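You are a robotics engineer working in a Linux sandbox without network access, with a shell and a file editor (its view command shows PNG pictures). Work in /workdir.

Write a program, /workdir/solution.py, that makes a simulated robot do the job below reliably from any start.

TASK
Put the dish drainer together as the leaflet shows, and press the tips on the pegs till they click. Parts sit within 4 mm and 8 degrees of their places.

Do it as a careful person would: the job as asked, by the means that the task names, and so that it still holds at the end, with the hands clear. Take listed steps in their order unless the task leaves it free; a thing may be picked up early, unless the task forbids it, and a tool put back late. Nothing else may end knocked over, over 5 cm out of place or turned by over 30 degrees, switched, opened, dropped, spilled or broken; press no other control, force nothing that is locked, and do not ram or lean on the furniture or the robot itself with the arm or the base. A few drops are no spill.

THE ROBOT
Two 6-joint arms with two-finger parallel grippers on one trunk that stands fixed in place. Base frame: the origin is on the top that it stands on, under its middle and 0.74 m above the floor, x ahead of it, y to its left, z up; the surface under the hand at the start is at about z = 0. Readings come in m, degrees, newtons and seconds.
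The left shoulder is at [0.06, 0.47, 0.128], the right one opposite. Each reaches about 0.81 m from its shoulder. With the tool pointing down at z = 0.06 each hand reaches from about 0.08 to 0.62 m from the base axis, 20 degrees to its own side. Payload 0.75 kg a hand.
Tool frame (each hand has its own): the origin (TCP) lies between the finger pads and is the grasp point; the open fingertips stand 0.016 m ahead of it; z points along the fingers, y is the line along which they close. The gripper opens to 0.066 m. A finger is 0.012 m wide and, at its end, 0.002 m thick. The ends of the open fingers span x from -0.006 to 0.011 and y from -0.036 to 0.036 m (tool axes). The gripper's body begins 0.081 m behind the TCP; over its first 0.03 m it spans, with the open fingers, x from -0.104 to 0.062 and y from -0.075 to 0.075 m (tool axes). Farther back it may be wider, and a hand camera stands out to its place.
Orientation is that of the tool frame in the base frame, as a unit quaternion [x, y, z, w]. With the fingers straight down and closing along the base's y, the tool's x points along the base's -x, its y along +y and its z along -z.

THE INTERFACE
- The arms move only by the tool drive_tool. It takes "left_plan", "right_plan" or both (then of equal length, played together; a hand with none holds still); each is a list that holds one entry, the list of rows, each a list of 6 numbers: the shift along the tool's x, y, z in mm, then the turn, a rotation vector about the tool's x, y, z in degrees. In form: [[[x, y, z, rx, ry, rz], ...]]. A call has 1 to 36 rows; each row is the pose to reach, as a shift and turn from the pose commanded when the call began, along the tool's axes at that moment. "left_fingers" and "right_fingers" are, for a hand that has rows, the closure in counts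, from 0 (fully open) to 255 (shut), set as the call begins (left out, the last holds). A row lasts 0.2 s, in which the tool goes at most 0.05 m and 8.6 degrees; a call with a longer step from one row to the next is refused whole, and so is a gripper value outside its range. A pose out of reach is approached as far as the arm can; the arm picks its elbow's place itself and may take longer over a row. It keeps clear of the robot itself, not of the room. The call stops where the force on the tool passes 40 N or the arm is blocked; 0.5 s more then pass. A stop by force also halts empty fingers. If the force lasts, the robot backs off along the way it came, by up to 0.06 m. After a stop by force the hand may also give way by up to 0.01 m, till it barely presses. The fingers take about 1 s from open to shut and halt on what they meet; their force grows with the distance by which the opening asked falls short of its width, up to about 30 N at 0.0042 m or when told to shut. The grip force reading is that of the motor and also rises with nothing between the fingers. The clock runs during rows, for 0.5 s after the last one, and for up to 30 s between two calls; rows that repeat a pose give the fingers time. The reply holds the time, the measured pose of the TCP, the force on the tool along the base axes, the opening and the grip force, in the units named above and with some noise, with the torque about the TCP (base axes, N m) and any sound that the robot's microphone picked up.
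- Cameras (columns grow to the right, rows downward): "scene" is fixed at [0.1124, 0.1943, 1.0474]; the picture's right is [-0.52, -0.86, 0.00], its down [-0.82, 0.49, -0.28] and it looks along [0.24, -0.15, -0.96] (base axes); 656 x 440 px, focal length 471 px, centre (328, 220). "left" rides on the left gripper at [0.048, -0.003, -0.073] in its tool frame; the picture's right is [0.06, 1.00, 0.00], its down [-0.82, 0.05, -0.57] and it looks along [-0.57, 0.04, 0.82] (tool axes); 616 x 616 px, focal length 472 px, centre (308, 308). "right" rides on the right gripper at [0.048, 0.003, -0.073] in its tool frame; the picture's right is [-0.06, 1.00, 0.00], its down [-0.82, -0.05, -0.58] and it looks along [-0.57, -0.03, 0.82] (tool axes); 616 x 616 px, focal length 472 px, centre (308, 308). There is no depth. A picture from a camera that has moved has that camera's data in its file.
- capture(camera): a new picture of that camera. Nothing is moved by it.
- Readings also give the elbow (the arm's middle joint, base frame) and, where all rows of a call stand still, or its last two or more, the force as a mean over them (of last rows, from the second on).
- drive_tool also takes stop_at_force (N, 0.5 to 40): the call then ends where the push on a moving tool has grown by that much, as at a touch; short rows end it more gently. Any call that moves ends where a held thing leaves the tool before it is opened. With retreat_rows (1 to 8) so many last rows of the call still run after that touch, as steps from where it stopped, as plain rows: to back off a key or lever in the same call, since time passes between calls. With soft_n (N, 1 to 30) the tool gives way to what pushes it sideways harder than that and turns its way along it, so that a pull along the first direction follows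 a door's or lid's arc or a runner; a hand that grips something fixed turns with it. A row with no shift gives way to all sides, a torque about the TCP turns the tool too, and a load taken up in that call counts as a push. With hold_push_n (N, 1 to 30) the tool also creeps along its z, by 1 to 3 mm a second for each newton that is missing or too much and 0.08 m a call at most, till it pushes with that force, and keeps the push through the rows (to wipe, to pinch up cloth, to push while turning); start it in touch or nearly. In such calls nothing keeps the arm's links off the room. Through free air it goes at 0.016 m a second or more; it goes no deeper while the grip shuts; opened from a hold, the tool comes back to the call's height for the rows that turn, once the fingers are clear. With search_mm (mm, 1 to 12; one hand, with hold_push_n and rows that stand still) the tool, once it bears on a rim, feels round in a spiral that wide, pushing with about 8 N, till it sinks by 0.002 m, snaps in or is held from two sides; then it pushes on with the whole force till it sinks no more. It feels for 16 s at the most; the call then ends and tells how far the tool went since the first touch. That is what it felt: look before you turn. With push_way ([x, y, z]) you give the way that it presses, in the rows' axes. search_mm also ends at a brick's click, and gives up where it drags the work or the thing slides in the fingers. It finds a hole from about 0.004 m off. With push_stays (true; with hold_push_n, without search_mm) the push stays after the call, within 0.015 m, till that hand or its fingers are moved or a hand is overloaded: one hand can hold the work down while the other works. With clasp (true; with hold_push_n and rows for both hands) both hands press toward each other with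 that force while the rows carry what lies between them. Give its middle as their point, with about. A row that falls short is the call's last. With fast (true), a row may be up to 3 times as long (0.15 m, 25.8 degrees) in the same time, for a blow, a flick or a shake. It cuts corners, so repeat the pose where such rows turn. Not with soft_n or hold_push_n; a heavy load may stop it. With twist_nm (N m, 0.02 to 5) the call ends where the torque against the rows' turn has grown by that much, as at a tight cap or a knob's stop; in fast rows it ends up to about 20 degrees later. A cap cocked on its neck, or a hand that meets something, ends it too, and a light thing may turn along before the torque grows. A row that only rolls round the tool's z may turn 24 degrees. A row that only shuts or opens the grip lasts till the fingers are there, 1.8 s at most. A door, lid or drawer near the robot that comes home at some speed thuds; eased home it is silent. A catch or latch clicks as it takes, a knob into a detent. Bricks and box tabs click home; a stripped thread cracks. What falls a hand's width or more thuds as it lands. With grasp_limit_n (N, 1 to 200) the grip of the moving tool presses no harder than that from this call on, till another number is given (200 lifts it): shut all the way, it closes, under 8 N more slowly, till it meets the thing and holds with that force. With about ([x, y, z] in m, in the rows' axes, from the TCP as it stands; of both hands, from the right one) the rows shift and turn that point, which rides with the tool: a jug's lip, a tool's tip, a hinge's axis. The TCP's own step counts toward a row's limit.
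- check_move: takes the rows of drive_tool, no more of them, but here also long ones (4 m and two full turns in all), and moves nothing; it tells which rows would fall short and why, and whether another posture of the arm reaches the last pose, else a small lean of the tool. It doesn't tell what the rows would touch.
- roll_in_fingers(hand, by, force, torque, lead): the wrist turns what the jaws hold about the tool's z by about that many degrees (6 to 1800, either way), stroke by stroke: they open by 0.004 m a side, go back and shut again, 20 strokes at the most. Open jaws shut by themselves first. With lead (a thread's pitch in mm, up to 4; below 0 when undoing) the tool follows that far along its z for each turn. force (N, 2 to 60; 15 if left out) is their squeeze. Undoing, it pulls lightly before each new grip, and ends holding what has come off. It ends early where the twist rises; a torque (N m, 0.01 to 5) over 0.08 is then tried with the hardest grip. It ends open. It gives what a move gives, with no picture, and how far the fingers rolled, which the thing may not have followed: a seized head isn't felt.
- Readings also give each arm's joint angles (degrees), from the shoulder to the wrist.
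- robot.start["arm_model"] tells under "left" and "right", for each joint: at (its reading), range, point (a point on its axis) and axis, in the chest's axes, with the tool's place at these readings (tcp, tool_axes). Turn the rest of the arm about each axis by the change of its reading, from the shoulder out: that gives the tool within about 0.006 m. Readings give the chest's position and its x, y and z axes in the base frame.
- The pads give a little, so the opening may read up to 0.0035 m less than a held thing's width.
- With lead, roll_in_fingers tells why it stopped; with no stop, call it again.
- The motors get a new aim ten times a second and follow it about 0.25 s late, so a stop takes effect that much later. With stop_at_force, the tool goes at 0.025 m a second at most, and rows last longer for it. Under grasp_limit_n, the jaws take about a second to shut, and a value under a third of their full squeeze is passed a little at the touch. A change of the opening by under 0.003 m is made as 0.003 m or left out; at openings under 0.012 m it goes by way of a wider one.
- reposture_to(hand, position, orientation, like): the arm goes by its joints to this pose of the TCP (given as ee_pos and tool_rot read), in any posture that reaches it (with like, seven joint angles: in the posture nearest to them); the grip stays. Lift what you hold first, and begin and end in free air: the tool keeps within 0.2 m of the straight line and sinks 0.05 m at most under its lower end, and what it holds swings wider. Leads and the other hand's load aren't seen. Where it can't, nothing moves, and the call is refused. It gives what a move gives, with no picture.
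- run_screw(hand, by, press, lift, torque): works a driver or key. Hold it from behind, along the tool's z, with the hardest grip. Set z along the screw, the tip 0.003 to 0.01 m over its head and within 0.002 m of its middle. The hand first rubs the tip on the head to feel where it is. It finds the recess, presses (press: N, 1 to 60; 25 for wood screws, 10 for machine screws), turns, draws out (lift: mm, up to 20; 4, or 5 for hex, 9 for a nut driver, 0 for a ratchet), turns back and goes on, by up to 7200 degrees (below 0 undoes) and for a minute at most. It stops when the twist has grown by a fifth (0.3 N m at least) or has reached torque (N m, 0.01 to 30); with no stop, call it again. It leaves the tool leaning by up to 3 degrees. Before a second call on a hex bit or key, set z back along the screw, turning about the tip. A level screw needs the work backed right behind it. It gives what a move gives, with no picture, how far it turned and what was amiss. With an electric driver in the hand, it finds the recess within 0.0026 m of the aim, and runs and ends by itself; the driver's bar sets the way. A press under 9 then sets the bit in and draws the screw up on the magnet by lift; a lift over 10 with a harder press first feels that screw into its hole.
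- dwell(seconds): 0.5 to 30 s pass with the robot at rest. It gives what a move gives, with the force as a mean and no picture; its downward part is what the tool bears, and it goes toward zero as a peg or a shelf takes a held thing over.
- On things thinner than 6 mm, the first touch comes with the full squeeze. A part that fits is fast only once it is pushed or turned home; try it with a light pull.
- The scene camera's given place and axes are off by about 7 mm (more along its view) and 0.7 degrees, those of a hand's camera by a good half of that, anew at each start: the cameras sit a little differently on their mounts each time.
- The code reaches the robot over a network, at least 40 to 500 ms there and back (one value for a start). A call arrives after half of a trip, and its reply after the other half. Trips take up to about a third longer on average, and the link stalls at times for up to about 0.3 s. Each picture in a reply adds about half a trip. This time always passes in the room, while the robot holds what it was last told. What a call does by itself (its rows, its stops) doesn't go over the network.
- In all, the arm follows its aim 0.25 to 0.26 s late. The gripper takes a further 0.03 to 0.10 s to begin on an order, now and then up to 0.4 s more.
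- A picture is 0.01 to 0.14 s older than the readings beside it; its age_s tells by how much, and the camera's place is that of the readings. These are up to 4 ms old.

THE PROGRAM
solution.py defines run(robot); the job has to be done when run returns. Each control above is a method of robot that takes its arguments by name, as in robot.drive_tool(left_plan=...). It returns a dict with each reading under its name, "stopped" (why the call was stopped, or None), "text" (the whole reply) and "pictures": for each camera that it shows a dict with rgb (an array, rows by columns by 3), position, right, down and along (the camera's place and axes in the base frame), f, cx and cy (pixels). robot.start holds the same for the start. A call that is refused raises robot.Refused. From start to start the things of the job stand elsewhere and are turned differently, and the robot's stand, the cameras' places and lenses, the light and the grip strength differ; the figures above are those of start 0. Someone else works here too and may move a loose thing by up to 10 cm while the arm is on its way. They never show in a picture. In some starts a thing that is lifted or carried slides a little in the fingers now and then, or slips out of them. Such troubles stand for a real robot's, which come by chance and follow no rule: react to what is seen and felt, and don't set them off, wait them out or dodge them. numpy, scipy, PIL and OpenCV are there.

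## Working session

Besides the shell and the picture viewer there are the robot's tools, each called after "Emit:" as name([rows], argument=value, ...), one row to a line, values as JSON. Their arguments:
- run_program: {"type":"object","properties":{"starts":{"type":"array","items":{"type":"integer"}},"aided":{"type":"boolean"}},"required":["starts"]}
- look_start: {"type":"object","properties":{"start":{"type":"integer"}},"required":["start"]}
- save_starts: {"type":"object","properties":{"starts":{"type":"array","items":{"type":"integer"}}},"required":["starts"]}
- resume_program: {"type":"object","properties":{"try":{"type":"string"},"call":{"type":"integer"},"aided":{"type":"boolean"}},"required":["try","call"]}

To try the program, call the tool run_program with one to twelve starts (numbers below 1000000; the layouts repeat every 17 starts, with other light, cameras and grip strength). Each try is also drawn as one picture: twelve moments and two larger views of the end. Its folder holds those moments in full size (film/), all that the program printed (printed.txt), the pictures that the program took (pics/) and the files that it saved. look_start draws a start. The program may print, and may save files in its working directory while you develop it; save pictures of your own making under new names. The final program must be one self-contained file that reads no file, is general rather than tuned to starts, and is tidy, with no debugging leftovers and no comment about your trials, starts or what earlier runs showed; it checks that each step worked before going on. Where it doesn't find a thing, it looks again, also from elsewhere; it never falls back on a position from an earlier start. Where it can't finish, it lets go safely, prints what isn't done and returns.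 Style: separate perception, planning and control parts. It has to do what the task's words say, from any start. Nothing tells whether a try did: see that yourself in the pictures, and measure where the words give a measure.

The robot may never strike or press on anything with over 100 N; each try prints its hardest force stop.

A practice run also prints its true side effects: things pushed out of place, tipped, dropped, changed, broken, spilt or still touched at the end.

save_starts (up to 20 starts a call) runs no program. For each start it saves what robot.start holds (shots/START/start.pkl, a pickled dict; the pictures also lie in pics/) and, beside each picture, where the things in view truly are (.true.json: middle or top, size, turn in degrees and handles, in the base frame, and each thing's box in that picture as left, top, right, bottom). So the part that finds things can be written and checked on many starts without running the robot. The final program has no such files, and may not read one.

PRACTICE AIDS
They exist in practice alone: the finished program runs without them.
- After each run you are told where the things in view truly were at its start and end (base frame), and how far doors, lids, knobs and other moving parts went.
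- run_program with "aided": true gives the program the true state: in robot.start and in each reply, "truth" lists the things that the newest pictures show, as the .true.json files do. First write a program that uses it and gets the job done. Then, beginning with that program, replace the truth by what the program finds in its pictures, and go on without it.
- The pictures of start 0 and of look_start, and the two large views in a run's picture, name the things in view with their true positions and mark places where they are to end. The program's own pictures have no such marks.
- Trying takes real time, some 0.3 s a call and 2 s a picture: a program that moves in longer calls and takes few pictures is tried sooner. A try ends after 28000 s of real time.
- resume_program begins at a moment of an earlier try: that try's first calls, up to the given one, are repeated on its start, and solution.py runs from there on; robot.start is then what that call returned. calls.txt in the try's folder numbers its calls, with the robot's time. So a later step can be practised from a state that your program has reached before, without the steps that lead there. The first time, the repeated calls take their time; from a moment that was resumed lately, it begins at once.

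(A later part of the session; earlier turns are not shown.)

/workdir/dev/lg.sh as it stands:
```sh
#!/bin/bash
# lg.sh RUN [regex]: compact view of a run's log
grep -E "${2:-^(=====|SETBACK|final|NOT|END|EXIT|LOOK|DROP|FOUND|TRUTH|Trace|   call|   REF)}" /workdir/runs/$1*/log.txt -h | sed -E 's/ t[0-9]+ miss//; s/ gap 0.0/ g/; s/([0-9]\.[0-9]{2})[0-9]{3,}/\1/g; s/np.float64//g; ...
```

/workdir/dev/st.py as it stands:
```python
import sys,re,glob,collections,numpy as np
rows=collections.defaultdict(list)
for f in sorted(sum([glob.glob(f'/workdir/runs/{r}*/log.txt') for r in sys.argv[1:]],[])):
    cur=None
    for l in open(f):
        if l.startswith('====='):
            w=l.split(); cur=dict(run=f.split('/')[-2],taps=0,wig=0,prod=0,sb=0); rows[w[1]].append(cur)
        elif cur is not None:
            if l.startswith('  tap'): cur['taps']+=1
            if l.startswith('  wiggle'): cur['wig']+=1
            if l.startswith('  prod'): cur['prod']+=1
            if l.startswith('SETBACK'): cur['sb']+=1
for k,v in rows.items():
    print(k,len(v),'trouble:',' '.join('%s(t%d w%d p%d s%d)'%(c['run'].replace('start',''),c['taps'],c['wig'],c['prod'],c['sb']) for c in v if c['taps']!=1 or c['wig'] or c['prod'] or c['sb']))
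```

Emit:
run_program(starts=[51,52,53,54,55,56,57,58,59,60,61,62])

```text
start 51: the program ran to its end; ended at 912 s after 447 calls; force stops 0; side effects: none; picture: runs/036_start51/film.png
truly, at the start (base frame, m): drainer base middle [0.345, 0.037, 0.017], turned -157.0 degrees; tall plate hoop middle [0.42, 0.382, 0.072], turned -116.0 degrees; tall plate hoop middle [0.384, 0.31, 0.072], turned -116.0 degrees; low plate hoop middle [0.438, 0.418, 0.054], turned -116.0 degrees; low plate hoop middle [0.402, 0.346, 0.054], turned -116.0 degrees; glass peg middle [0.407, -0.178, 0.077], turned -85.0 degrees; glass peg middle [0.41, -0.223, 0.077], turned -85.0 degrees; glass peg middle [0.414, -0.268, 0.077], turned -85.0 degrees; cutlery cup middle [0.247, -0.42, 0.045], turned 122.0 degrees; cup divider middle [0.418, -0.317, 0.074], turned -85.0 degrees; peg tip middle [0.147, -0.214, 0.011], turned -70.0 degrees; peg tip middle [0.323, -0.193, 0.011], turned 118.0 degrees; peg tip middle [0.53, -0.335, 0.011], turned 127.0 degrees; peg holder middle [0.413, -0.253, 0.021], turned -85.0 degrees; drainer leaflet middle [0.671, 0.061, 0.133], turned -91.0 degrees; hoop holder middle [0.411, 0.364, 0.021], turned -116.0 degrees
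truly, at the end (base frame, m): drainer base middle [0.345, 0.037, 0.017], turned -157.0 degrees; tall plate hoop middle [0.43, 0.073, 0.068], turned -157.0 degrees; tall plate hoop middle [0.46, 0.085, 0.068], turned -157.0 degrees; low plate hoop middle [0.369, 0.047, 0.05], turned -156.0 degrees; low plate hoop middle [0.399, 0.059, 0.05], turned -157.0 degrees; glass peg middle [0.337, -0.021, 0.073], turned -67.0 degrees; glass peg middle [0.298, 0.071, 0.073], turned -67.0 degrees; glass peg middle [0.222, 0.044, 0.073], turned -52.0 degrees; cutlery cup middle [0.263, -0.039, 0.059], turned -156.0 degrees; cup divider middle [0.263, -0.038, 0.074], turned -156.0 degrees; peg tip middle [0.222, 0.044, 0.133], turned -78.0 degrees; peg tip middle [0.298, 0.071, 0.133], turned 170.0 degrees; peg tip middle [0.337, -0.021, 0.133], turned 179.0 degrees; hoop holder middle [0.408, 0.365, 0.021], turned -117.0 degrees; peg holder middle [0.411, -0.254, 0.021], turned -85.0 degrees

start 52: the program ran to its end; ended at 829 s after 458 calls; force stops 0; side effects: none; picture: runs/036_start52/film.png
truly, at the start (base frame, m): drainer base middle [0.241, 0.068, 0.017], turned 162.0 degrees; tall plate hoop middle [0.453, 0.335, 0.072], turned -89.0 degrees; tall plate hoop middle [0.455, 0.255, 0.072], turned -89.0 degrees; low plate hoop middle [0.452, 0.375, 0.054], turned -89.0 degrees; low plate hoop middle [0.454, 0.295, 0.054], turned -89.0 degrees; glass peg middle [0.487, -0.121, 0.077], turned -91.0 degrees; glass peg middle [0.486, -0.166, 0.077], turned -91.0 degrees; glass peg middle [0.485, -0.211, 0.077], turned -91.0 degrees; cutlery cup middle [0.261, -0.344, 0.045], turned 122.0 degrees; cup divider middle [0.484, -0.26, 0.074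], turned -91.0 degrees; peg tip middle [0.262, -0.472, 0.011], turned 91.0 degrees; peg tip middle [0.41, -0.11, 0.011], turned -75.0 degrees; peg tip middle [0.426, -0.423, 0.011], turned -1.0 degrees; peg holder middle [0.485, -0.196, 0.021], turned -91.0 degrees; hoop holder middle [0.453, 0.315, 0.021], turned -89.0 degrees; drainer leaflet middle [0.648, 0.141, 0.133], turned -84.0 degrees
truly, at the end (base frame, m): drainer base middle [0.241, 0.068, 0.017], turned 162.0 degrees; tall plate hoop middle [0.358, 0.029, 0.068], turned 162.0 degrees; tall plate hoop middle [0.328, 0.039, 0.068], turned 162.0 degrees; low plate hoop middle [0.297, 0.049, 0.05], turned 162.0 degrees; low plate hoop middle [0.266, 0.059, 0.05], turned 162.0 degrees; glass peg middle [0.197, 0.03, 0.073], turned -49.0 degrees; glass peg middle [0.229, 0.125, 0.073], turned -49.0 degrees; glass peg middle [0.154, 0.155, 0.073], turned -34.0 degrees; cutlery cup middle [0.13, 0.066, 0.059], turned 162.0 degrees; cup divider middle [0.13, 0.066, 0.074], turned -18.0 degrees; peg tip middle [0.154, 0.155, 0.133], turned 11.0 degrees; peg tip middle [0.197, 0.03, 0.133], turned -124.0 degrees; peg tip middle [0.229, 0.125, 0.133], turned -95.0 degrees; hoop holder middle [0.452, 0.316, 0.021], turned -89.0 degrees; carbon cartridge middle [0.4, -0.745, 0.056], turned -90.0 degrees; peg holder middle [0.486, -0.196, 0.021], turned -91.0 degrees

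start 53: the program ran to its end; ended at 792 s after 428 calls; force stops 0; side effects: none; picture: runs/036_start53/film.png
truly, at the start (base frame, m): drainer base middle [0.249, 0.063, 0.017], turned 11.0 degrees; tall plate hoop middle [0.327, 0.381, 0.072], turned -96.0 degrees; tall plate hoop middle [0.319, 0.302, 0.072], turned -96.0 degrees; low plate hoop middle [0.332, 0.421, 0.054], turned -96.0 degrees; low plate hoop middle [0.323, 0.342, 0.054], turned -96.0 degrees; glass peg middle [0.457, -0.128, 0.077], turned -90.0 degrees; glass peg middle [0.457, -0.173, 0.077], turned -90.0 degrees; glass peg middle [0.457, -0.218, 0.077], turned -90.0 degrees; cutlery cup middle [0.335, -0.384, 0.045], turned -79.0 degrees; cup divider middle [0.456, -0.267, 0.074], turned -90.0 degrees; peg tip middle [0.291, -0.264, 0.011], turned 83.0 degrees; peg tip middle [0.304, -0.137, 0.011], turned -143.0 degrees; peg tip middle [0.317, -0.225, 0.011], turned 72.0 degrees; carbon cartridge middle [0.4, -0.745, 0.056], turned -90.0 degrees; sediment cartridge middle [0.38, -0.815, 0.056], turned -90.0 degrees; mineral cartridge middle [0.36, -0.885, 0.056], turned -90.0 degrees
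truly, at the end (base frame, m): drainer base middle [0.249, 0.063, 0.017], turned 11.0 degrees; tall plate hoop middle [0.127, 0.039, 0.068], turned -169.0 degrees; tall plate hoop middle [0.156, 0.044, 0.068], turned -169.0 degrees; low plate hoop middle [0.224, 0.058, 0.05], turned -169.0 degrees; low plate hoop middle [0.192, 0.051, 0.05], turned -169.0 degrees; glass peg middle [0.368, 0.031, 0.073], turned -79.0 degrees; glass peg middle [0.289, 0.02, 0.073], turned -52.0 degrees; glass peg middle [0.269, 0.118, 0.073], turned -51.0 degrees; cutlery cup middle [0.345, 0.122, 0.059], turned -168.0 degrees; cup divider middle [0.345, 0.121, 0.074], turned -168.0 degrees; peg tip middle [0.269, 0.118, 0.133], turned 64.0 degrees; peg tip middle [0.368, 0.031, 0.133], turned -117.0 degrees; peg tip middle [0.289, 0.02, 0.133], turned 99.0 degrees; hoop holder middle [0.323, 0.362, 0.021], turned -97.0 degrees; peg holder middle [0.455, -0.204, 0.021], turned -90.0 degrees

start 54: the program ran to its end; ended at 1115 s after 579 calls; force stops 0; side effects: none; picture: runs/036_start54/film.png
truly, at the start (base frame, m): drainer base middle [0.302, -0.012, 0.017], turned -90.0 degrees; tall plate hoop middle [0.342, 0.349, 0.072], turned -109.0 degrees; tall plate hoop middle [0.316, 0.274, 0.072], turned -109.0 degrees; low plate hoop middle [0.355, 0.387, 0.054], turned -109.0 degrees; low plate hoop middle [0.329, 0.312, 0.054], turned -109.0 degrees; glass peg middle [0.504, -0.176, 0.077], turned -88.0 degrees; glass peg middle [0.506, -0.221, 0.077], turned -88.0 degrees; glass peg middle [0.508, -0.266, 0.077], turned -88.0 degrees; cutlery cup middle [0.214, -0.391, 0.045], turned 32.0 degrees; cup divider middle [0.51, -0.315, 0.074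], turned -88.0 degrees; peg tip middle [0.417, -0.386, 0.011], turned 167.0 degrees; peg tip middle [0.379, -0.5, 0.011], turned -91.0 degrees; peg tip middle [0.37, -0.232, 0.011], turned -178.0 degrees; peg holder middle [0.507, -0.251, 0.021], turned -88.0 degrees; drainer leaflet middle [0.597, 0.099, 0.133], turned -99.0 degrees; hoop holder middle [0.335, 0.331, 0.021], turned -109.0 degrees
truly, at the end (base frame, m): drainer base middle [0.302, -0.012, 0.017], turned -90.0 degrees; tall plate hoop middle [0.301, 0.113, 0.068], turned -90.0 degrees; tall plate hoop middle [0.301, 0.081, 0.068], turned -90.0 degrees; low plate hoop middle [0.301, 0.047, 0.05], turned -90.0 degrees; low plate hoop middle [0.302, 0.014, 0.05], turned -90.0 degrees; glass peg middle [0.352, -0.042, 0.073], turned -89.0 degrees; glass peg middle [0.252, -0.043, 0.073], turned -74.0 degrees; glass peg middle [0.247, -0.123, 0.073], turned -45.0 degrees; cutlery cup middle [0.34, -0.118, 0.059], turned 89.0 degrees; cup divider middle [0.341, -0.117, 0.074], turned -91.0 degrees; peg tip middle [0.352, -0.042, 0.133], turned 72.0 degrees; peg tip middle [0.247, -0.123, 0.133], turned -32.0 degrees; peg tip middle [0.252, -0.043, 0.133], turned -148.0 degrees; hoop holder middle [0.333, 0.333, 0.021], turned -109.0 degrees; peg holder middle [0.506, -0.252, 0.021], turned -87.0 degrees
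Setback: the hoop 2 isn't where it was.

start 55: the program ran to its end; ended at 733 s after 434 calls; force stops 0; side effects: none; picture: runs/036_start55/film.png
truly, at the start (base frame, m): drainer base middle [0.263, -0.002, 0.017], turned 91.0 degrees; tall plate hoop middle [0.269, 0.294, 0.072], turned -108.0 degrees; tall plate hoop middle [0.245, 0.218, 0.072], turned -108.0 degrees; low plate hoop middle [0.257, 0.256, 0.054], turned -108.0 degrees; glass peg middle [0.374, -0.239, 0.077], turned -99.0 degrees; glass peg middle [0.367, -0.283, 0.077], turned -99.0 degrees; glass peg middle [0.359, -0.327, 0.077], turned -99.0 degrees; cutlery cup middle [0.477, -0.245, 0.045], turned 38.0 degrees; cup divider middle [0.352, -0.376, 0.074], turned -99.0 degrees; peg tip middle [0.198, -0.354, 0.011], turned -60.0 degrees; peg tip middle [0.447, -0.108, 0.011], turned -84.0 degrees; peg tip middle [0.401, -0.137, 0.011], turned 165.0 degrees; peg holder middle [0.362, -0.313, 0.021], turned -99.0 degrees; drainer leaflet middle [0.595, 0.096, 0.133], turned -84.0 degrees; hoop holder middle [0.263, 0.275, 0.021], turned -108.0 degrees
truly, at the end (base frame, m): drainer base middle [0.263, -0.002, 0.017], turned 91.0 degrees; tall plate hoop middle [0.266, -0.127, 0.068], turned 91.0 degrees; tall plate hoop middle [0.265, -0.097, 0.068], turned -89.0 degrees; low plate hoop middle [0.264, -0.061, 0.05], turned -89.0 degrees; low plate hoop middle [0.263, -0.028, 0.05], turned -89.0 degrees; glass peg middle [0.212, 0.026, 0.073], turned -73.0 degrees; glass peg middle [0.312, 0.029, 0.073], turned -74.0 degrees; glass peg middle [0.315, 0.109, 0.073], turned -56.0 degrees; cutlery cup middle [0.222, 0.103, 0.059], turned 91.0 degrees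; cup divider middle [0.222, 0.103, 0.074], turned -89.0 degrees; peg tip middle [0.315, 0.109, 0.133], turned 168.0 degrees; peg tip middle [0.212, 0.026, 0.133], turned 7.0 degrees; peg tip middle [0.312, 0.029, 0.133], turned 178.0 degrees; peg holder middle [0.361, -0.313, 0.021], turned -99.0 degrees; hoop holder middle [0.261, 0.276, 0.021], turned -108.0 degrees; carbon cartridge middle [0.35, -0.795, 0.056], turned -90.0 degrees

start 56: the program ran to its end; ended at 856 s after 449 calls; force stops 0; side effects: none; picture: runs/036_start56/film.png
truly, at the start (base frame, m): drainer base middle [0.226, -0.033, 0.017], turned -178.0 degrees; tall plate hoop middle [0.285, 0.231, 0.072], turned -66.0 degrees; tall plate hoop middle [0.318, 0.158, 0.072], turned -66.0 degrees; low plate hoop middle [0.269, 0.268, 0.054], turned -66.0 degrees; low plate hoop middle [0.302, 0.195, 0.054], turned -66.0 degrees; glass peg middle [0.435, -0.265, 0.077], turned -103.0 degrees; glass peg middle [0.426, -0.309, 0.077], turned -103.0 degrees; glass peg middle [0.416, -0.353, 0.077], turned -103.0 degrees; cutlery cup middle [0.322, -0.558, 0.045], turned -9.0 degrees; cup divider middle [0.405, -0.401, 0.074], turned -103.0 degrees; peg tip middle [0.316, -0.289, 0.011], turned -2.0 degrees; peg tip middle [0.632, -0.236, 0.011], turned 9.0 degrees; peg tip middle [0.227, -0.219, 0.011], turned -77.0 degrees; drainer leaflet middle [0.598, 0.05, 0.133], turned -110.0 degrees; hoop holder middle [0.293, 0.213, 0.021], turned -66.0 degrees; peg holder middle [0.419, -0.339, 0.021], turned -103.0 degrees
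truly, at the end (base frame, m): drainer base middle [0.226, -0.033, 0.017], turned -178.0 degrees; tall plate hoop middle [0.351, -0.029, 0.068], turned -178.0 degrees; tall plate hoop middle [0.318, -0.03, 0.068], turned -178.0 degrees; low plate hoop middle [0.285, -0.031, 0.05], turned -178.0 degrees; low plate hoop middle [0.252, -0.032, 0.05], turned -178.0 degrees; glass peg middle [0.114, 0.018, 0.073], turned -58.0 degrees; glass peg middle [0.194, 0.016, 0.073], turned -73.0 degrees; glass peg middle [0.197, -0.084, 0.073], turned -58.0 degrees; cutlery cup middle [0.122, -0.075, 0.059], turned -179.0 degrees; cup divider middle [0.121, -0.075, 0.074], turned -179.0 degrees; peg tip middle [0.114, 0.018, 0.133], turned 44.0 degrees; peg tip middle [0.197, -0.084, 0.133], turned 70.0 degrees; peg tip middle [0.194, 0.016, 0.133], turned -76.0 degrees; peg holder middle [0.417, -0.339, 0.021], turned -103.0 degrees; hoop holder middle [0.292, 0.215, 0.021], turned -66.0 degrees

start 57: the program ran to its end; ended at 936 s after 475 calls; force stops 0; side effects: none; picture: runs/036_start57/film.png
truly, at the start (base frame, m): drainer base middle [0.263, 0.06, 0.017], turned 151.0 degrees; tall plate hoop middle [0.293, 0.362, 0.072], turned -120.0 degrees; tall plate hoop middle [0.253, 0.292, 0.072], turned -120.0 degrees; low plate hoop middle [0.313, 0.396, 0.054], turned -120.0 degrees; low plate hoop middle [0.273, 0.327, 0.054], turned -120.0 degrees; glass peg middle [0.399, -0.164, 0.077], turned -103.0 degrees; glass peg middle [0.388, -0.207, 0.077], turned -103.0 degrees; glass peg middle [0.378, -0.251, 0.077], turned -103.0 degrees; cutlery cup middle [0.469, -0.432, 0.045], turned -70.0 degrees; cup divider middle [0.367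, -0.299, 0.074], turned -103.0 degrees; peg tip middle [0.509, -0.012, 0.011], turned -175.0 degrees; peg tip middle [0.574, -0.219, 0.011], turned -6.0 degrees; peg holder middle [0.382, -0.236, 0.021], turned -103.0 degrees; hoop holder middle [0.283, 0.344, 0.021], turned -120.0 degrees; drainer leaflet middle [0.647, 0.041, 0.133], turned -89.0 degrees
truly, at the end (base frame, m): drainer base middle [0.263, 0.06, 0.017], turned 151.0 degrees; tall plate hoop middle [0.372, -0.001, 0.068], turned 151.0 degrees; tall plate hoop middle [0.344, 0.015, 0.068], turned 151.0 degrees; low plate hoop middle [0.314, 0.031, 0.05], turned 151.0 degrees; low plate hoop middle [0.287, 0.046, 0.05], turned 151.0 degrees; glass peg middle [0.212, 0.031, 0.073], turned -74.0 degrees; glass peg middle [0.262, 0.119, 0.073], turned -62.0 degrees; glass peg middle [0.194, 0.162, 0.073], turned -60.0 degrees; cutlery cup middle [0.152, 0.078, 0.059], turned -29.0 degrees; cup divider middle [0.152, 0.079, 0.074], turned -29.0 degrees; peg tip middle [0.262, 0.119, 0.133], turned -144.0 degrees; peg tip middle [0.194, 0.162, 0.133], turned 25.0 degrees; peg tip middle [0.212, 0.031, 0.133], turned -12.0 degrees; hoop holder middle [0.28, 0.347, 0.021], turned -120.0 degrees; peg holder middle [0.38, -0.238, 0.021], turned -103.0 degrees
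Setback: the tip 2 can't be seated as it lies in the fingers.
Setback: no hand can bring the tip to its place.

start 58: the program ran to its end; ended at 815 s after 445 calls; force stops 0; side effects: none; picture: runs/036_start58/film.png
truly, at the start (base frame, m): drainer base middle [0.319, 0.035, 0.017], turned -91.0 degrees; tall plate hoop middle [0.274, 0.372, 0.072], turned -81.0 degrees; tall plate hoop middle [0.287, 0.293, 0.072], turned -81.0 degrees; low plate hoop middle [0.267, 0.412, 0.054], turned -81.0 degrees; low plate hoop middle [0.281, 0.333, 0.054], turned -81.0 degrees; glass peg middle [0.429, -0.197, 0.077], turned -65.0 degrees; glass peg middle [0.448, -0.238, 0.077], turned -65.0 degrees; glass peg middle [0.468, -0.278, 0.077], turned -65.0 degrees; cutlery cup middle [0.173, -0.339, 0.045], turned 85.0 degrees; cup divider middle [0.489, -0.323, 0.074], turned -65.0 degrees; peg tip middle [0.501, -0.114, 0.011], turned -166.0 degrees; peg tip middle [0.175, -0.171, 0.011], turned -88.0 degrees; peg tip middle [0.311, -0.241, 0.011], turned 133.0 degrees; peg holder middle [0.461, -0.265, 0.021], turned -65.0 degrees; drainer leaflet middle [0.637, 0.094, 0.133], turned -90.0 degrees; hoop holder middle [0.277, 0.352, 0.021], turned -81.0 degrees
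truly, at the end (base frame, m): drainer base middle [0.319, 0.035, 0.017], turned -91.0 degrees; tall plate hoop middle [0.32, 0.16, 0.068], turned -90.0 degrees; tall plate hoop middle [0.319, 0.128, 0.068], turned -91.0 degrees; low plate hoop middle [0.319, 0.093, 0.05], turned -91.0 degrees; low plate hoop middle [0.319, 0.061, 0.05], turned -91.0 degrees; glass peg middle [0.268, 0.006, 0.073], turned -45.0 degrees; glass peg middle [0.262, -0.074, 0.073], turned -31.0 degrees; glass peg middle [0.368, 0.005, 0.073], turned -76.0 degrees; cutlery cup middle [0.356, -0.07, 0.059], turned 89.0 degrees; cup divider middle [0.357, -0.07, 0.074], turned 89.0 degrees; peg tip middle [0.368, 0.005, 0.133], turned -152.0 degrees; peg tip middle [0.262, -0.074, 0.133], turned -104.0 degrees; peg tip middle [0.268, 0.006, 0.133], turned -116.0 degrees; hoop holder middle [0.275, 0.353, 0.021], turned -81.0 degrees; carbon cartridge middle [0.4, -0.745, 0.056], turned -90.0 degrees; peg holder middle [0.46, -0.266, 0.021], turned -64.0 degrees
Setback: the tip 2 isn't where it was.

start 59: the program ran to its end; ended at 763 s after 427 calls; force stops 0; side effects: none; picture: runs/036_start59/film.png
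truly, at the start (base frame, m): drainer base middle [0.336, 0.055, 0.017], turned -96.0 degrees; tall plate hoop middle [0.38, 0.359, 0.072], turned -74.0 degrees; tall plate hoop middle [0.403, 0.282, 0.072], turned -74.0 degrees; low plate hoop middle [0.369, 0.397, 0.054], turned -74.0 degrees; low plate hoop middle [0.391, 0.321, 0.054], turned -74.0 degrees; glass peg middle [0.485, -0.218, 0.077], turned -116.0 degrees; glass peg middle [0.465, -0.258, 0.077], turned -116.0 degrees; glass peg middle [0.446, -0.299, 0.077], turned -116.0 degrees; cutlery cup middle [0.146, -0.07, 0.045], turned 178.0 degrees; cup divider middle [0.424, -0.343, 0.074], turned -116.0 degrees; peg tip middle [0.244, -0.201, 0.011], turned -29.0 degrees; peg tip middle [0.463, -0.415, 0.011], turned 6.0 degrees; peg tip middle [0.185, -0.368, 0.011], turned -107.0 degrees; sediment cartridge middle [0.38, -0.815, 0.056], turned -90.0 degrees; carbon cartridge middle [0.4, -0.745, 0.056], turned -90.0 degrees; mineral cartridge middle [0.36, -0.885, 0.056], turned -90.0 degrees
truly, at the end (base frame, m): drainer base middle [0.336, 0.055, 0.017], turned -96.0 degrees; tall plate hoop middle [0.35, 0.18, 0.068], turned -96.0 degrees; tall plate hoop middle [0.346, 0.145, 0.068], turned -96.0 degrees; low plate hoop middle [0.343, 0.114, 0.05], turned -96.0 degrees; low plate hoop middle [0.339, 0.081, 0.05], turned -96.0 degrees; glass peg middle [0.269, -0.048, 0.073], turned -85.0 degrees; glass peg middle [0.383, 0.02, 0.073], turned -96.0 degrees; glass peg middle [0.283, 0.031, 0.073], turned -65.0 degrees; cutlery cup middle [0.363, -0.053, 0.059], turned 83.0 degrees; cup divider middle [0.363, -0.052, 0.074], turned -97.0 degrees; peg tip middle [0.383, 0.02, 0.133],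 turned 9.0 degrees; peg tip middle [0.269, -0.048, 0.133], turned 54.0 degrees; peg tip middle [0.283, 0.031, 0.133], turned 54.0 degrees; hoop holder middle [0.384, 0.34, 0.021], turned -74.0 degrees; peg holder middle [0.451, -0.285, 0.021], turned -116.0 degrees

start 60: the program ran to its end; ended at 920 s after 474 calls; force stops 0; side effects: none; picture: runs/036_start60/film.png
truly, at the start (base frame, m): drainer base middle [0.237, 0.0, 0.017], turned 10.0 degrees; tall plate hoop middle [0.267, 0.346, 0.072], turned -66.0 degrees; tall plate hoop middle [0.299, 0.273, 0.072], turned -66.0 degrees; low plate hoop middle [0.251, 0.383, 0.054], turned -66.0 degrees; low plate hoop middle [0.283, 0.31, 0.054], turned -66.0 degrees; glass peg middle [0.379, -0.204, 0.077], turned -92.0 degrees; glass peg middle [0.377, -0.249, 0.077], turned -92.0 degrees; glass peg middle [0.376, -0.294, 0.077], turned -92.0 degrees; cutlery cup middle [0.179, -0.298, 0.045], turned 78.0 degrees; cup divider middle [0.374, -0.342, 0.074], turned -92.0 degrees; peg tip middle [0.201, -0.156, 0.011], turned 13.0 degrees; peg tip middle [0.452, -0.269, 0.011], turned -33.0 degrees; peg tip middle [0.243, -0.196, 0.011], turned -139.0 degrees; drainer leaflet middle [0.574, 0.018, 0.133], turned -97.0 degrees; peg holder middle [0.376, -0.279, 0.021], turned -92.0 degrees; hoop holder middle [0.275, 0.328, 0.021], turned -66.0 degrees
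truly, at the end (base frame, m): drainer base middle [0.237, 0.0, 0.017], turned 10.0 degrees; tall plate hoop middle [0.114, -0.021, 0.068], turned -170.0 degrees; tall plate hoop middle [0.147, -0.016, 0.068], turned -170.0 degrees; low plate hoop middle [0.179, -0.011, 0.05], turned -170.0 degrees; low plate hoop middle [0.212, -0.005, 0.05], turned -170.0 degrees; glass peg middle [0.275, -0.045, 0.073], turned -80.0 degrees; glass peg middle [0.355, -0.037, 0.073], turned -67.0 degrees; glass peg middle [0.259, 0.054, 0.073], turned -65.0 degrees; cutlery cup middle [0.335, 0.055, 0.059], turned -170.0 degrees; cup divider middle [0.336, 0.054, 0.074], turned -170.0 degrees; peg tip middle [0.355, -0.037, 0.133], turned 9.0 degrees; peg tip middle [0.259, 0.054, 0.133], turned 7.0 degrees; peg tip middle [0.275, -0.045, 0.133], turned -129.0 degrees; hoop holder middle [0.273, 0.328, 0.021], turned -66.0 degrees; peg holder middle [0.375, -0.279, 0.021], turned -93.0 degrees; carbon cartridge middle [0.35, -0.795, 0.056], turned -90.0 degrees

start 61: the program ran to its end; ended at 800 s after 442 calls; force stops 0; side effects: none; picture: runs/036_start61/film.png
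truly, at the start (base frame, m): drainer base middle [0.228, -0.036, 0.017], turned 87.0 degrees; tall plate hoop middle [0.34, 0.335, 0.072], turned -114.0 degrees; tall plate hoop middle [0.308, 0.262, 0.072], turned -114.0 degrees; low plate hoop middle [0.356, 0.372, 0.054], turned -114.0 degrees; low plate hoop middle [0.324, 0.298, 0.054], turned -114.0 degrees; glass peg middle [0.417, -0.187, 0.077], turned -75.0 degrees; glass peg middle [0.429, -0.231, 0.077], turned -75.0 degrees; glass peg middle [0.441, -0.274, 0.077], turned -75.0 degrees; cutlery cup middle [0.211, -0.294, 0.045], turned 29.0 degrees; cup divider middle [0.454, -0.321, 0.074], turned -75.0 degrees; peg tip middle [0.324, -0.246, 0.011], turned -88.0 degrees; peg tip middle [0.423, 0.114, 0.011], turned -12.0 degrees; peg tip middle [0.54, -0.291, 0.011], turned -87.0 degrees; drainer leaflet middle [0.599, 0.072, 0.133], turned -88.0 degrees; peg holder middle [0.437, -0.26, 0.021], turned -75.0 degrees; hoop holder middle [0.332, 0.317, 0.021], turned -114.0 degrees
truly, at the end (base frame, m): drainer base middle [0.228, -0.036, 0.017], turned 87.0 degrees; tall plate hoop middle [0.222, -0.162, 0.068], turned -93.0 degrees; tall plate hoop middle [0.223, -0.127, 0.068], turned -93.0 degrees; low plate hoop middle [0.225, -0.095, 0.05], turned 87.0 degrees; low plate hoop middle [0.227, -0.062, 0.05], turned -93.0 degrees; glass peg middle [0.18, -0.003, 0.073], turned -62.0 degrees; glass peg middle [0.279, -0.008, 0.073], turned -48.0 degrees; glass peg middle [0.289, 0.071, 0.073], turned -49.0 degrees; cutlery cup middle [0.196, 0.071, 0.059], turned 87.0 degrees; cup divider middle [0.197, 0.071, 0.074], turned -92.0 degrees; peg tip middle [0.279, -0.008, 0.134], turned -16.0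 degrees; peg tip middle [0.18, -0.003, 0.133], turned -44.0 degrees; peg tip middle [0.289, 0.072, 0.133], turned -30.0 degrees; hoop holder middle [0.33, 0.317, 0.021], turned -114.0 degrees; peg holder middle [0.435, -0.26, 0.021], turned -74.0 degrees; carbon cartridge middle [0.4, -0.745, 0.056], turned -90.0 degrees

start 62: the program ran to its end; ended at 850 s after 426 calls; force stops 0; side effects: none; picture: runs/036_start62/film.png
truly, at the start (base frame, m): drainer base middle [0.253, 0.029, 0.017], turned -13.0 degrees; tall plate hoop middle [0.461, 0.297, 0.072], turned -100.0 degrees; tall plate hoop middle [0.447, 0.218, 0.072], turned -100.0 degrees; low plate hoop middle [0.468, 0.336, 0.054], turned -100.0 degrees; low plate hoop middle [0.454, 0.258, 0.054], turned -100.0 degrees; glass peg middle [0.449, -0.185, 0.077], turned -83.0 degrees; glass peg middle [0.455, -0.229, 0.077], turned -83.0 degrees; glass peg middle [0.46, -0.274, 0.077], turned -83.0 degrees; cutlery cup middle [0.196, -0.167, 0.045], turned 129.0 degrees; cup divider middle [0.466, -0.323, 0.074], turned -83.0 degrees; peg tip middle [0.356, -0.366, 0.011], turned 65.0 degrees; peg tip middle [0.486, 0.061, 0.011], turned -48.0 degrees; peg tip middle [0.47, -0.042, 0.011], turned -168.0 degrees; peg holder middle [0.459, -0.259, 0.021], turned -83.0 degrees; hoop holder middle [0.458, 0.277, 0.021], turned -100.0 degrees; drainer leaflet middle [0.664, 0.105, 0.133], turned -89.0 degrees
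truly, at the end (base frame, m): drainer base middle [0.253, 0.029, 0.017], turned -13.0 degrees; tall plate hoop middle [0.128, 0.059, 0.068], turned 167.0 degrees; tall plate hoop middle [0.164, 0.051, 0.068], turned 167.0 degrees; low plate hoop middle [0.195, 0.043, 0.05], turned 167.0 degrees; low plate hoop middle [0.227, 0.035, 0.05], turned 167.0 degrees; glass peg middle [0.271, -0.027, 0.073], turned -73.0 degrees; glass peg middle [0.348, -0.049, 0.073], turned -59.0 degrees; glass peg middle [0.294, 0.071, 0.073], turned -43.0 degrees; cutlery cup middle [0.364, 0.043, 0.059], turned 168.0 degrees; cup divider middle [0.365, 0.043, 0.074], turned 168.0 degrees; peg tip middle [0.271, -0.027, 0.133], turned 112.0 degrees; peg tip middle [0.294, 0.071, 0.133], turned -75.0 degrees; peg tip middle [0.348, -0.049, 0.133], turned -151.0 degrees; hoop holder middle [0.456, 0.278, 0.021], turned -101.0 degrees; carbon cartridge middle [0.4, -0.745, 0.056], turned -90.0 degrees; peg holder middle [0.455, -0.26, 0.021], turned -83.0 degrees
```

```bash
cd /workdir; python dev/st.py 036; grep -c "heard: snap" runs/036*/log.txt | cut -d_ -f2 | sed 's/.log.txt//' | tr '\n' ' '; echo; cat /tmp/p9a.txt; echo "## 54"; grep -vE '^     (search)' runs/036_start54/log.txt | sed -n '/===== hoop 2/,/===== cup/p' | sed -E 's/ t[0-9]+ miss//; s/([0-9]\.[0-9]{2})[0-9]{3,}/\1/g; s/  +/ /g' | grep -vE 'pic.*(base|holder)' | cut -c1-140 | head -50; echo "## 57"; dev/lg.sh 036_start57 '^(=====|SETBACK|FOUND|  closed|  rel|     pic.*tip)' 150 | grep -A22 '===== tip 2' | head -40
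```

```text
hoop 49 trouble: 036_54(t0 w0 p0 s1)
cup 12 trouble: 
divider 12 trouble: 
peg 38 trouble: 036_54(t0 w0 p0 s0) 036_55(t1 w1 p0 s0) 036_57(t1 w1 p0 s0) 036_57(t1 w1 p0 s0) 036_61(t1 w1 p0 s0)
tip 38 trouble: 036_54(t2 w0 p0 s0) 036_57(t0 w0 p0 s2) 036_58(t0 w0 p0 s1)
start51:3 start52:3 start53:3 start54:3 start55:3 start56:3 start57:3 start58:3 start59:3 start60:3 start61:3 start62:3 
tall hoop 32s {0: '6/6', 1: '1/1', 2: '27/27'} fails 
low hoop 430s {0: '6/7', 1: '3/4', 2: '19/23'} fails 1s: 3s: 17t: 22s: 25s: 31b:
cup 43s {0: '18/19', 1: '0/0', 2: '14/15'} fails 4s: 24t:
divider 125s {0: '17/21', 1: '0/0', 2: '13/13'} fails 0t: 17t: 20t: 33t:
peg 381s {0: '12/16', 1: '2/6', 2: '12/12'} fails 1b: 3t: 4t: 7t: 23b: 25b: 30b: 33t:
tip 104s {0: '25/27', 1: '1/7', 2: '0/0'} fails 1b: 12b: 16b: 19b: 21b: 28b: 30t: 31t:
## 54
===== hoop 2 left to base pitch 0 cost 0.0
 pic 57 left low hoop score 0.16 seen 555 share 0.79 strain 17.7 [-0.03 -0.13 -0.05] [ 0.06 0.53 -0.02]
 pic 57 left low hoop score 0.23 seen 607 share 0.82 strain 8.3 [ 0.12 0.01 -0.1 ] [-0.5 0.63 1.1 ]
SETBACK 162 the hoop 2 isn't where it was
 check hoop holder [0.49]
 pic 59 left low hoop score 0.58 seen 476 share 0.84 strain 8.6 [-0.25 0.05 -0.03] [ 0.17 0.35 -0.25]
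 check hoop 2 [0.58]
 pic 60 scene leaflet score 0.48 seen 2906 share 0.86 strain 2.6 [-1.49 -3.14 -0.14] [-0.11 -0.26 0.06]
 pic 60 scene tip score 0.66 seen 72 share 1.00 strain 2.6 [ 3.67 4.27 -0.14] [ 0.06 -0.09 0.27]
 pic 60 scene tip score 0.62 seen 65 share 1.00 strain 1.9 [1.82 3.92 0.04] [ 0.06 -0.07 0.19]
===== hoop 2 left to base pitch 12 cost 0.1
 pic 61 left low hoop score 0.37 seen 531 share 0.76 strain 5.1 [-0.36 -0.3 -0.29] [-0.33 -0.04 0.27]
 pic 61 left low hoop score 0.43 seen 535 share 0.77 strain 2.5 [-0.75 0.06 0.06] [1.22 0.25 0.4 ]
 at c176 [-1. -0.02 0.37] [-0.2 0. 0.1] F [0.5, -0.3, 4.4] gap 0.0245
 closed c177 [-0.6 0.08 -0.13] [-0.2 0. 0.1] F [0.4, -0.8, 6.1] gap 0.0027
 pic 62 right low hoop score 0.55 seen 558 share 0.91 strain 2.6 [-0.1 -0.01 1.26] [0.53 0.98 0.41]
 pic 63 left low hoop score 0.63 seen 322 share 0.23 strain 2.8 [-0.48 -0.01 -0.67] [-0.01 -0.5 -0.19]
 rel sd [0.45 0.21 0.2 ] {'base': [0.66, 0.48], 'hoop 2': [0.55, 0.63]}
 over c186 [ 0.53 -0.13 2.71] [-0.2 0. -0.1] F [4.8, -9.3, -2.3] gap 0.0027
 tap c187 [-0.06 0.22 -7.02] [ 0.2 0.2 -0.1] F [1.0, -0.7, 3.6] gap 0.0027
 down c188 [ 0.3 -1.71 -0.41] [-0.2 -0.1 -0.2] F [0.8, -1.9, 7.0] gap 0.0025
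 pic 64 right low hoop score 0.49 seen 359 share 0.65 strain 1.2 [-1.6 -0.24 0.56] [-0.32 1.03 -0.24]
 pic 65 left low hoop score 0.65 seen 320 share 0.22 strain 1.4 [-0.8 -0.39 0.01] [-0.13 0.93 0.41]
 rel sd [0.55 0.45 0.41] {'base': [0.67, None], 'hoop 2': [0.48, 0.64]}
 foot c190 [0.43 0.27 0.26] [ 1.8 0.3 -0.1] F [0.8, -1.9, 7.0] gap 0.0025
 pic 66 left low hoop score 0.71 seen 570 share 0.82 strain 0.9 [-0.2 0.08 0.02] [-0.88 0.02 -0.02]
 pic 67 right low hoop score 0.59 seen 462 share 0.81 strain 1.5 [-0.04 0.12 0.05] [0.55 0. 0.01]
final hoop 2 [0.71, 0.58] 0.5 mm 0.3 deg
CHECKPOINT 195 real 371 sim 386
 pic 68 scene leaflet score 0.55 seen 831 share 0.23 strain 4.1 [-1.24 -2.14 -0.71] [-0.06 -0.29 0.32]
 pic 68 scene tip score 0.65 seen 72 share 1.00 strain 2.8 [ 3.71 4.45 -0.17] [ 0.06 -0.1 0.27]
 pic 68 scene tip score 0.63 seen 65 share 1.00 strain 2.0 [1.77 4.02 0.01] [ 0.06 -0.07 0.19]
===== cup right to base pitch 0 cost 0.1
## 57
===== tip 2 right to peg 3 pitch 30 cost 4.5
 pic 122 right tip score 0.77 seen 383 share 1.00 strain 0.3 [0.66 0.51 0.05] [0.01 0. -0.]
 closed c429 [-3.05 2.85 -0.96] [-0. 0.5 0.] F [-6.8, -2.4, 3.0] g168
SETBACK 430 the tip 2 can't be seated as it lies in the fingers
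SETBACK 432 no hand can bring the tip to its place
 pic 124 left tip score 0.67 seen 87 share 0.53 strain 1.7 [-3.25 3.38 -5.43] [2.61 1.72 -0.03]
===== tip 2 right to peg 3 pitch 31 cost 3.1
 pic 126 left tip score 0.53 seen 209 share 0.82 strain 2.0 [1.24 2.77 4.64] [-1.32 -0.64 -0.01]
 pic 127 right tip score 0.71 seen 279 share 0.62 strain 8.1 [2.01 -1.6 0.77] [-1.19 -0.69 -0.07]
 rel sd [0.31 0.18 0.19] {'base': [0.56, None], 'peg 3': [0.63, 0.43], 'tip 2': [0.52, 0.70]}
 pic 128 left tip score 0.59 seen 217 share 0.89 strain 0.1 [0.15 0.31 -0.11] [0.3 0.04 -0.]
 pic 129 right tip score 0.75 seen 290 share 0.63 strain 2.6 [-0.04 -0.38 0.07] [-0.4 -0.21 -0.02]
 rel sd [0.21 0.14 0.15] {'base': [0.53, None], 'peg 3': [0.69, 0.53], 'tip 2': [0.58, 0.74]}
 pic 130 right tip score 0.80 seen 488 share 1.00 strain 6.7 [-0.77 0.32 -0.96] [-0.1 0.39 0.01]
```

```bash
cd /workdir; dev/lg.sh 036_start54 '^(=====|SETBACK|FOUND|final|   call)' 150 | sed -n '8,40p'; echo; grep -vE '^     (search)' runs/036_start57/log.txt | sed -n '/===== tip 2/,/rel sd/p' | sed -E 's/ t[0-9]+ miss//; s/([0-9]\.[0-9]{2})[0-9]{3,}/\1/g; s/  +/ /g' | cut -c1-140 | head -24;  dev/lg.sh 036_start57 '^(=====|FOUND)' | tail -8
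```

```text
final hoop 4 [0.62, 0.53] 0.3 mm 0.2 deg
===== hoop 2 left to base pitch 0 cost 0.0
SETBACK 162 the hoop 2 isn't where it was
===== hoop 2 left to base pitch 12 cost 0.1
final hoop 2 [0.71, 0.58] 0.5 mm 0.3 deg
===== cup right to base pitch 0 cost 0.1
final cup [0.48, 0.60] 1.0 mm 0.2 deg
===== divider right to cup pitch 0 cost 0.1
final divider [0.51, 0.59] 1.6 mm 1.3 deg
===== peg 2 right to base pitch 0 cost 0.0
final peg 2 [0.42, 0.63] 0.7 mm 0.4 deg
===== peg 3 right to base pitch 0 cost 0.0
final peg 3 [0.48, 0.65] 0.2 mm 0.3 deg
===== peg 1 right to base pitch 10 cost 0.1
final peg 1 [0.45, 0.61] 1.3 mm 0.4 deg
===== tip 2 right to peg 1 pitch 0 cost 2.8
 call 392 drive_tool None ['heard: snap']
 call 397 drive_tool None ['heard: thud']
===== tip 3 right to peg 2 pitch 0 cost 2.6
 call 441 drive_tool None ['heard: snap']
===== tip 1 right to peg 3 pitch 0 cost 2.6
 call 477 drive_tool None ['heard: snap']
FOUND [('peg 1', array([428., -9., 8.]), 89)]
===== peg 1 left to aloft pitch 105 cost 3.9
===== peg 1 right to base pitch 30 cost 2.7
final peg 1 [0.62, 0.88] 0.6 mm 0.6 deg

===== tip 2 right to peg 3 pitch 30 cost 4.5
 pic 122 right tip score 0.77 seen 383 share 1.00 strain 0.3 [0.66 0.51 0.05] [ 0.01 0. -0. ]
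 at c427 [ 1.06 -1.11 0.98] [ 0. -0.1 -0.2] F [-8.7, -4.0, 2.6] gap 0.0376
 closed c429 [-3.05 2.85 -0.96] [-0. 0.5 0. ] F [-6.8, -2.4, 3.0] gap 0.0168
SETBACK 430 the tip 2 can't be seated as it lies in the fingers
 pic 123 scene base score 0.56 seen 2018 share 0.77 strain 8.6 [-0.27 0.05 0.49] [ 0.04 0.02 -0.31]
 pic 123 scene leaflet score 0.49 seen 2824 share 0.90 strain 3.6 [-1.98 -2.39 -2.14] [-0.17 -0.22 -0.51]
 pic 123 scene hoop holder score 0.55 seen 678 share 0.99 strain 0.8 [-0.86 0.5 -0.96] [0. 0.05 0.07]
 pic 123 scene peg holder score 0.57 seen 268 share 0.34 strain 0.6 [-0.14 -1.79 -0.73] [-0.05 0.01 0.24]
SETBACK 432 no hand can bring the tip to its place
 pic 124 left tip score 0.67 seen 87 share 0.53 strain 1.7 [-3.25 3.38 -5.43] [ 2.61 1.72 -0.03]
 check tip 2 [0.66]
 pic 125 scene base score 0.56 seen 2019 share 0.77 strain 8.6 [-0.21 0.1 0.5 ] [ 0.02 0.03 -0.31]
 pic 125 scene leaflet score 0.49 seen 1926 share 0.59 strain 3.8 [-0.71 -3.34 -1.27] [-0.13 -0.24 -0.4 ]
 pic 125 scene hoop holder score 0.54 seen 678 share 0.99 strain 0.8 [-0.75 0.56 -1. ] [-0.01 0.06 0.08]
 pic 125 scene peg holder score 0.56 seen 270 share 0.34 strain 0.6 [-0.06 -1.74 -0.73] [-0.05 0.01 0.26]
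===== tip 2 right to peg 3 pitch 31 cost 3.1
 pic 126 left base score 0.56 seen 1942 share 0.26 strain 0.6 [-0.02 0.11 0.52] [0.07 0.03 0.07]
 pic 126 left peg score 0.63 seen 504 share 0.83 strain 4.3 [-0.07 -0.3 0. ] [ 0.7 0.28 -0.05]
 pic 126 left tip score 0.53 seen 209 share 0.82 strain 2.0 [1.24 2.77 4.64] [-1.32 -0.64 -0.01]
 pic 127 right peg score 0.44 seen 486 share 0.47 strain 1.0 [-0.62 0.16 -0.02] [ 0. -0.02 0.01]
 pic 127 right peg score 0.44 seen 493 share 0.48 strain 0.5 [-0.18 0.14 0.3 ] [-0.03 -0.35 0. ]
 pic 127 right tip score 0.71 seen 279 share 0.62 strain 8.1 [ 2.01 -1.6 0.77] [-1.19 -0.69 -0.07]
 rel sd [0.31 0.18 0.19] {'base': [0.56, None], 'peg 3': [0.63, 0.43], 'tip 2': [0.52, 0.70]}
===== divider right to cup pitch 40 cost 1.6
===== peg 3 right to base pitch 30 cost 0.7
===== peg 2 right to base pitch 30 cost 0.6
===== peg 1 right to base pitch 10 cost 0.1
===== tip 1 right to peg 1 pitch 0 cost 2.9
===== tip 3 right to peg 2 pitch 30 cost 3.9
===== tip 2 right to peg 3 pitch 30 cost 4.5
===== tip 2 right to peg 3 pitch 31 cost 3.1
```

```bash
cd /workdir; grep -vE '^     (search)' runs/036_start54/log.txt | sed -n '/call 392/,/===== tip 3/p' | sed -E 's/ t[0-9]+ miss//; s/([0-9]\.[0-9]{2})[0-9]{3,}/\1/g; s/  +/ /g' | grep -v "pic.*scene" | cut -c1-140 | head -24; sed -n '391,399p' runs/036_start54/calls.txt
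```

```text
 call 392 drive_tool None ['heard: snap']
 over c393 [-0. 2.01 7.92] [ 1. -0.2 -0.1] F [-1.5, -1.9, 12.8] gap 0.0185
 tap c394 [1.13 3.01 7.77] [ 1.6 -0.8 -0. ] F [0.7, -0.1, 17.6] gap 0.0185
 press 4 c395 [ 0.6 -1.33 16.96] [ 0.1 -0.4 -0. ] F [-0.5, -1.5, 13.2] gap 0.0185
 eased c396 [ 1.35 -1.41 17.14] [ 0.1 -0.6 -0.1] F [4.6, 3.0, 8.7] gap 0.0185
 call 397 drive_tool None ['heard: thud']
 wiped c398 [ -0.18 -2.75 -18.21] [-1.1 0.4 0.1] F [2.5, 1.1, 3.2] gap 0.0285
 pic 128 right base score 0.55 seen 2956 share 0.22 strain 0.7 [-0.17 -0.03 0.16] [-0.01 0.01 -0.01]
 pic 128 right tip score 0.04 seen 448 share 1.00 strain 5.6 [ 1.76 -0.77 -0.07] [1.33 2.02 0.02]
 pic 128 right tip score 0.04 seen 448 share 1.00 strain 4.6 [ 1.52 -0.66 -0.06] [1.65 2.61 0.03]
 wiped c401 [ 1.84 -2.25 -17.81] [-1.1 -0.4 -0.2] F [7.4, 6.8, 1.7] gap 0.0285
 pic 129 right base score 0.55 seen 3040 share 0.23 strain 0.6 [-0.05 -0.03 0.1 ] [-0. 0.01 -0.02]
 pic 129 right tip score 0.04 seen 448 share 1.00 strain 3.3 [ 0.97 -0.65 -0.03] [ 1.78 0.82 -0. ]
 pic 129 right tip score 0.04 seen 456 share 1.00 strain 2.6 [ 0.44 -0.5 -0.01] [2.65 0.13 0. ]
 wiped c404 [ 1.4 -3.13 -20.1 ] [-1.1 -0.4 0. ] F [6.2, 4.8, 3.0] gap 0.0285
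 pic 130 right base score 0.54 seen 2991 share 0.22 strain 0.7 [-0.14 0.07 0.02] [ 0. 0.01 -0. ]
 pic 130 right tip score 0.06 seen 456 share 1.00 strain 6.0 [ 0.08 -0.59 0.01] [ 2.75 -0.67 -0. ]
 pic 130 right tip score 0.06 seen 458 share 1.00 strain 3.7 [ 0.07 -0.46 0.01] [ 3.13 -0.74 -0. ]
CHECKPOINT 407 real 808 sim 763
===== tip 3 right to peg 2 pitch 0 cost 2.6
391 740.3 s drive_tool
392 741.4 s drive_tool
393 742.6 s drive_tool
394 744.8 s drive_tool
395 746.0 s drive_tool
396 747.1 s drive_tool
397 748.5 s drive_tool
398 750.1 s drive_tool
399 752.0 s drive_tool
```

```bash
cd /workdir; grep -vE '^     (search)' runs/036_start54/log.txt | sed -n '/===== tip 2/,/call 392/p' | sed -E 's/ t[0-9]+ miss//; s/([0-9]\.[0-9]{2})[0-9]{3,}/\1/g; s/  +/ /g' | grep -vE "pic.*(scene|base)" | cut -c1-140 | tail -32; sed -n '378,392p' runs/036_start54/calls.txt | tr '\n' ';'
```

```text
 pic 118 left tip score 0.14 seen 134 share 0.63 strain 0.9 [-0.44 0.11 0.77] [ 0.22 -0.2 0. ]
 pic 118 left tip score 0.33 seen 125 share 0.61 strain 0.5 [0.95 0.4 2.3 ] [ 1.15 -3.53 -0.04]
 pic 119 right peg score 0.87 seen 166 share 0.27 strain 5.7 [-0.67 -0.95 0.18] [-0.1 0.08 -0.01]
 pic 119 right tip score 0.26 seen 280 share 0.60 strain 6.4 [-0.59 -0.05 -0.37] [-0.58 0.19 0. ]
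 pic 119 right tip score 0.38 seen 308 share 0.73 strain 6.0 [ 6.87 -2.44 -6.74] [ -7.12 -10.09 -0.06]
 rel sd [0.92 0.56 0.82] {'base': [0.54, None, 0.47, None], 'peg 1': [0.81, 0.90, 0.63, 0.87], 'tip 2': [0.33, 0.25, 0.0, 0.25]}
 seen c371 [-4.4 3.34 1.77] [-0.3 -0.4 0.2] F [0.4, 0.6, 0.7] gap 0.0185
 pic 120 left peg score 0.37 seen 440 share 0.87 strain 3.8 [-0.14 0.16 -0. ] [ 1.06 0.59 -0. ]
 pic 120 left peg score 0.39 seen 438 share 0.86 strain 0.9 [-0.2 0.36 0.01] [1.57 0.2 0.02]
 pic 120 left tip score 0.28 seen 141 share 0.64 strain 1.7 [0.53 0.04 1.43] [ 0.21 -0.29 0.01]
 pic 120 left tip score 0.32 seen 153 share 0.72 strain 1.4 [1.78 1.53 2.24] [ 2.49 -6.39 -0.13]
 pic 121 right peg score 0.62 seen 247 share 0.41 strain 2.3 [-0.88 -0.3 0.04] [ 0.03 -0.05 -0.04]
 pic 121 right tip score 0.27 seen 268 share 0.60 strain 5.0 [-1.25 0.11 -0.15] [-1.19 -0.11 0.01]
 pic 121 right tip score 0.37 seen 255 share 0.63 strain 6.5 [ 1.35 -0.76 2.02] [ -4.39 -12.84 0.13]
 pic 122 left peg score 0.32 seen 459 share 0.87 strain 2.1 [-0.21 0.03 0.06] [ 0.09 -0.08 -0.02]
 pic 122 left peg score 0.35 seen 455 share 0.85 strain 2.1 [-0.45 0.07 0.05] [ 0.31 -0. -0.01]
 pic 122 left tip score 0.22 seen 210 share 0.97 strain 0.9 [0.04 0.5 0.22] [ 1.14 -0.35 0.04]
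 pic 122 left tip score 0.46 seen 184 share 0.91 strain 2.6 [ 4.94 -0.12 0.03] [-0.67 -6.57 -0.13]
 pic 123 right peg score 0.51 seen 355 share 0.56 strain 0.8 [-0.19 -0.14 0.05] [-0.04 0.12 0.01]
 pic 123 right tip score 0.56 seen 264 share 0.69 strain 19.7 [2.6 0.25 1.43] [ 0.65 -17.63 -0.01]
 pic 123 right tip score 0.59 seen 272 share 0.70 strain 7.8 [2.51 0.63 2.5 ] [ 1.85 -18.56 -0.02]
 rel sd [0.56 0.42 0.43] {'base': [0.48, None, 0.51, None], 'peg 1': [0.37, 0.61, 0.32, 0.51], 'tip 2': [0.28, 0.26, 0.45, 0.55]}
 pic 124 left peg score 0.21 seen 301 share 0.76 strain 0.9 [-0.01 0.03 0.01] [0.25 0.46 0.01]
 pic 124 left peg score 0.38 seen 308 share 0.77 strain 9.9 [0.84 0.13 0.05] [ 2.92 -2.53 0. ]
 pic 124 left tip score 0.57 seen 168 share 0.85 strain 0.7 [0.68 0.25 0.05] [ 0.97 -1.28 -0. ]
 pic 125 right tip score 0.63 seen 280 share 0.73 strain 3.3 [-0. -0.13 0.32] [-0.38 0.38 0. ]
 pic 126 left peg score 0.09 seen 308 share 0.87 strain 0.2 [0.06 0.03 0. ] [-0.08 0.02 -0. ]
 pic 126 left peg score 0.22 seen 323 share 0.92 strain 3.6 [ 0.19 -0.44 0.01] [-3.32 0.41 0. ]
 pic 126 left tip score 0.65 seen 110 share 0.55 strain 0.8 [-0.01 -0.04 0.17] [ 0.18 -0.31 -0.02]
 pic 127 right tip score 0.62 seen 272 share 0.72 strain 3.4 [-0.19 0.01 0.28] [0.01 0.09 0. ]
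 rel sd [1.11 0.61 0.31] {'base': [0.46, 0.56, 0.46, 0.54], 'peg 1': [0.37, None, 0.0, None], 'tip 2': [0.57, 0.63, 0.65, 0.62]}
 call 392 drive_tool None ['heard: snap']
378 714.5 s capture;379 716.5 s drive_tool;380 720.6 s drive_tool;381 723.4 s drive_tool;382 727.5 s drive_tool;383 727.8 s capture;384 728.5 s capture;385 733.5 s drive_tool;386 733.8 s capture;387 734.4 s capture;388 736.8 s drive_tool;389 738.0 s drive_tool;390 739.1 s drive_tool;391 740.3 s drive_tool;392 741.4 s drive_tool;
```

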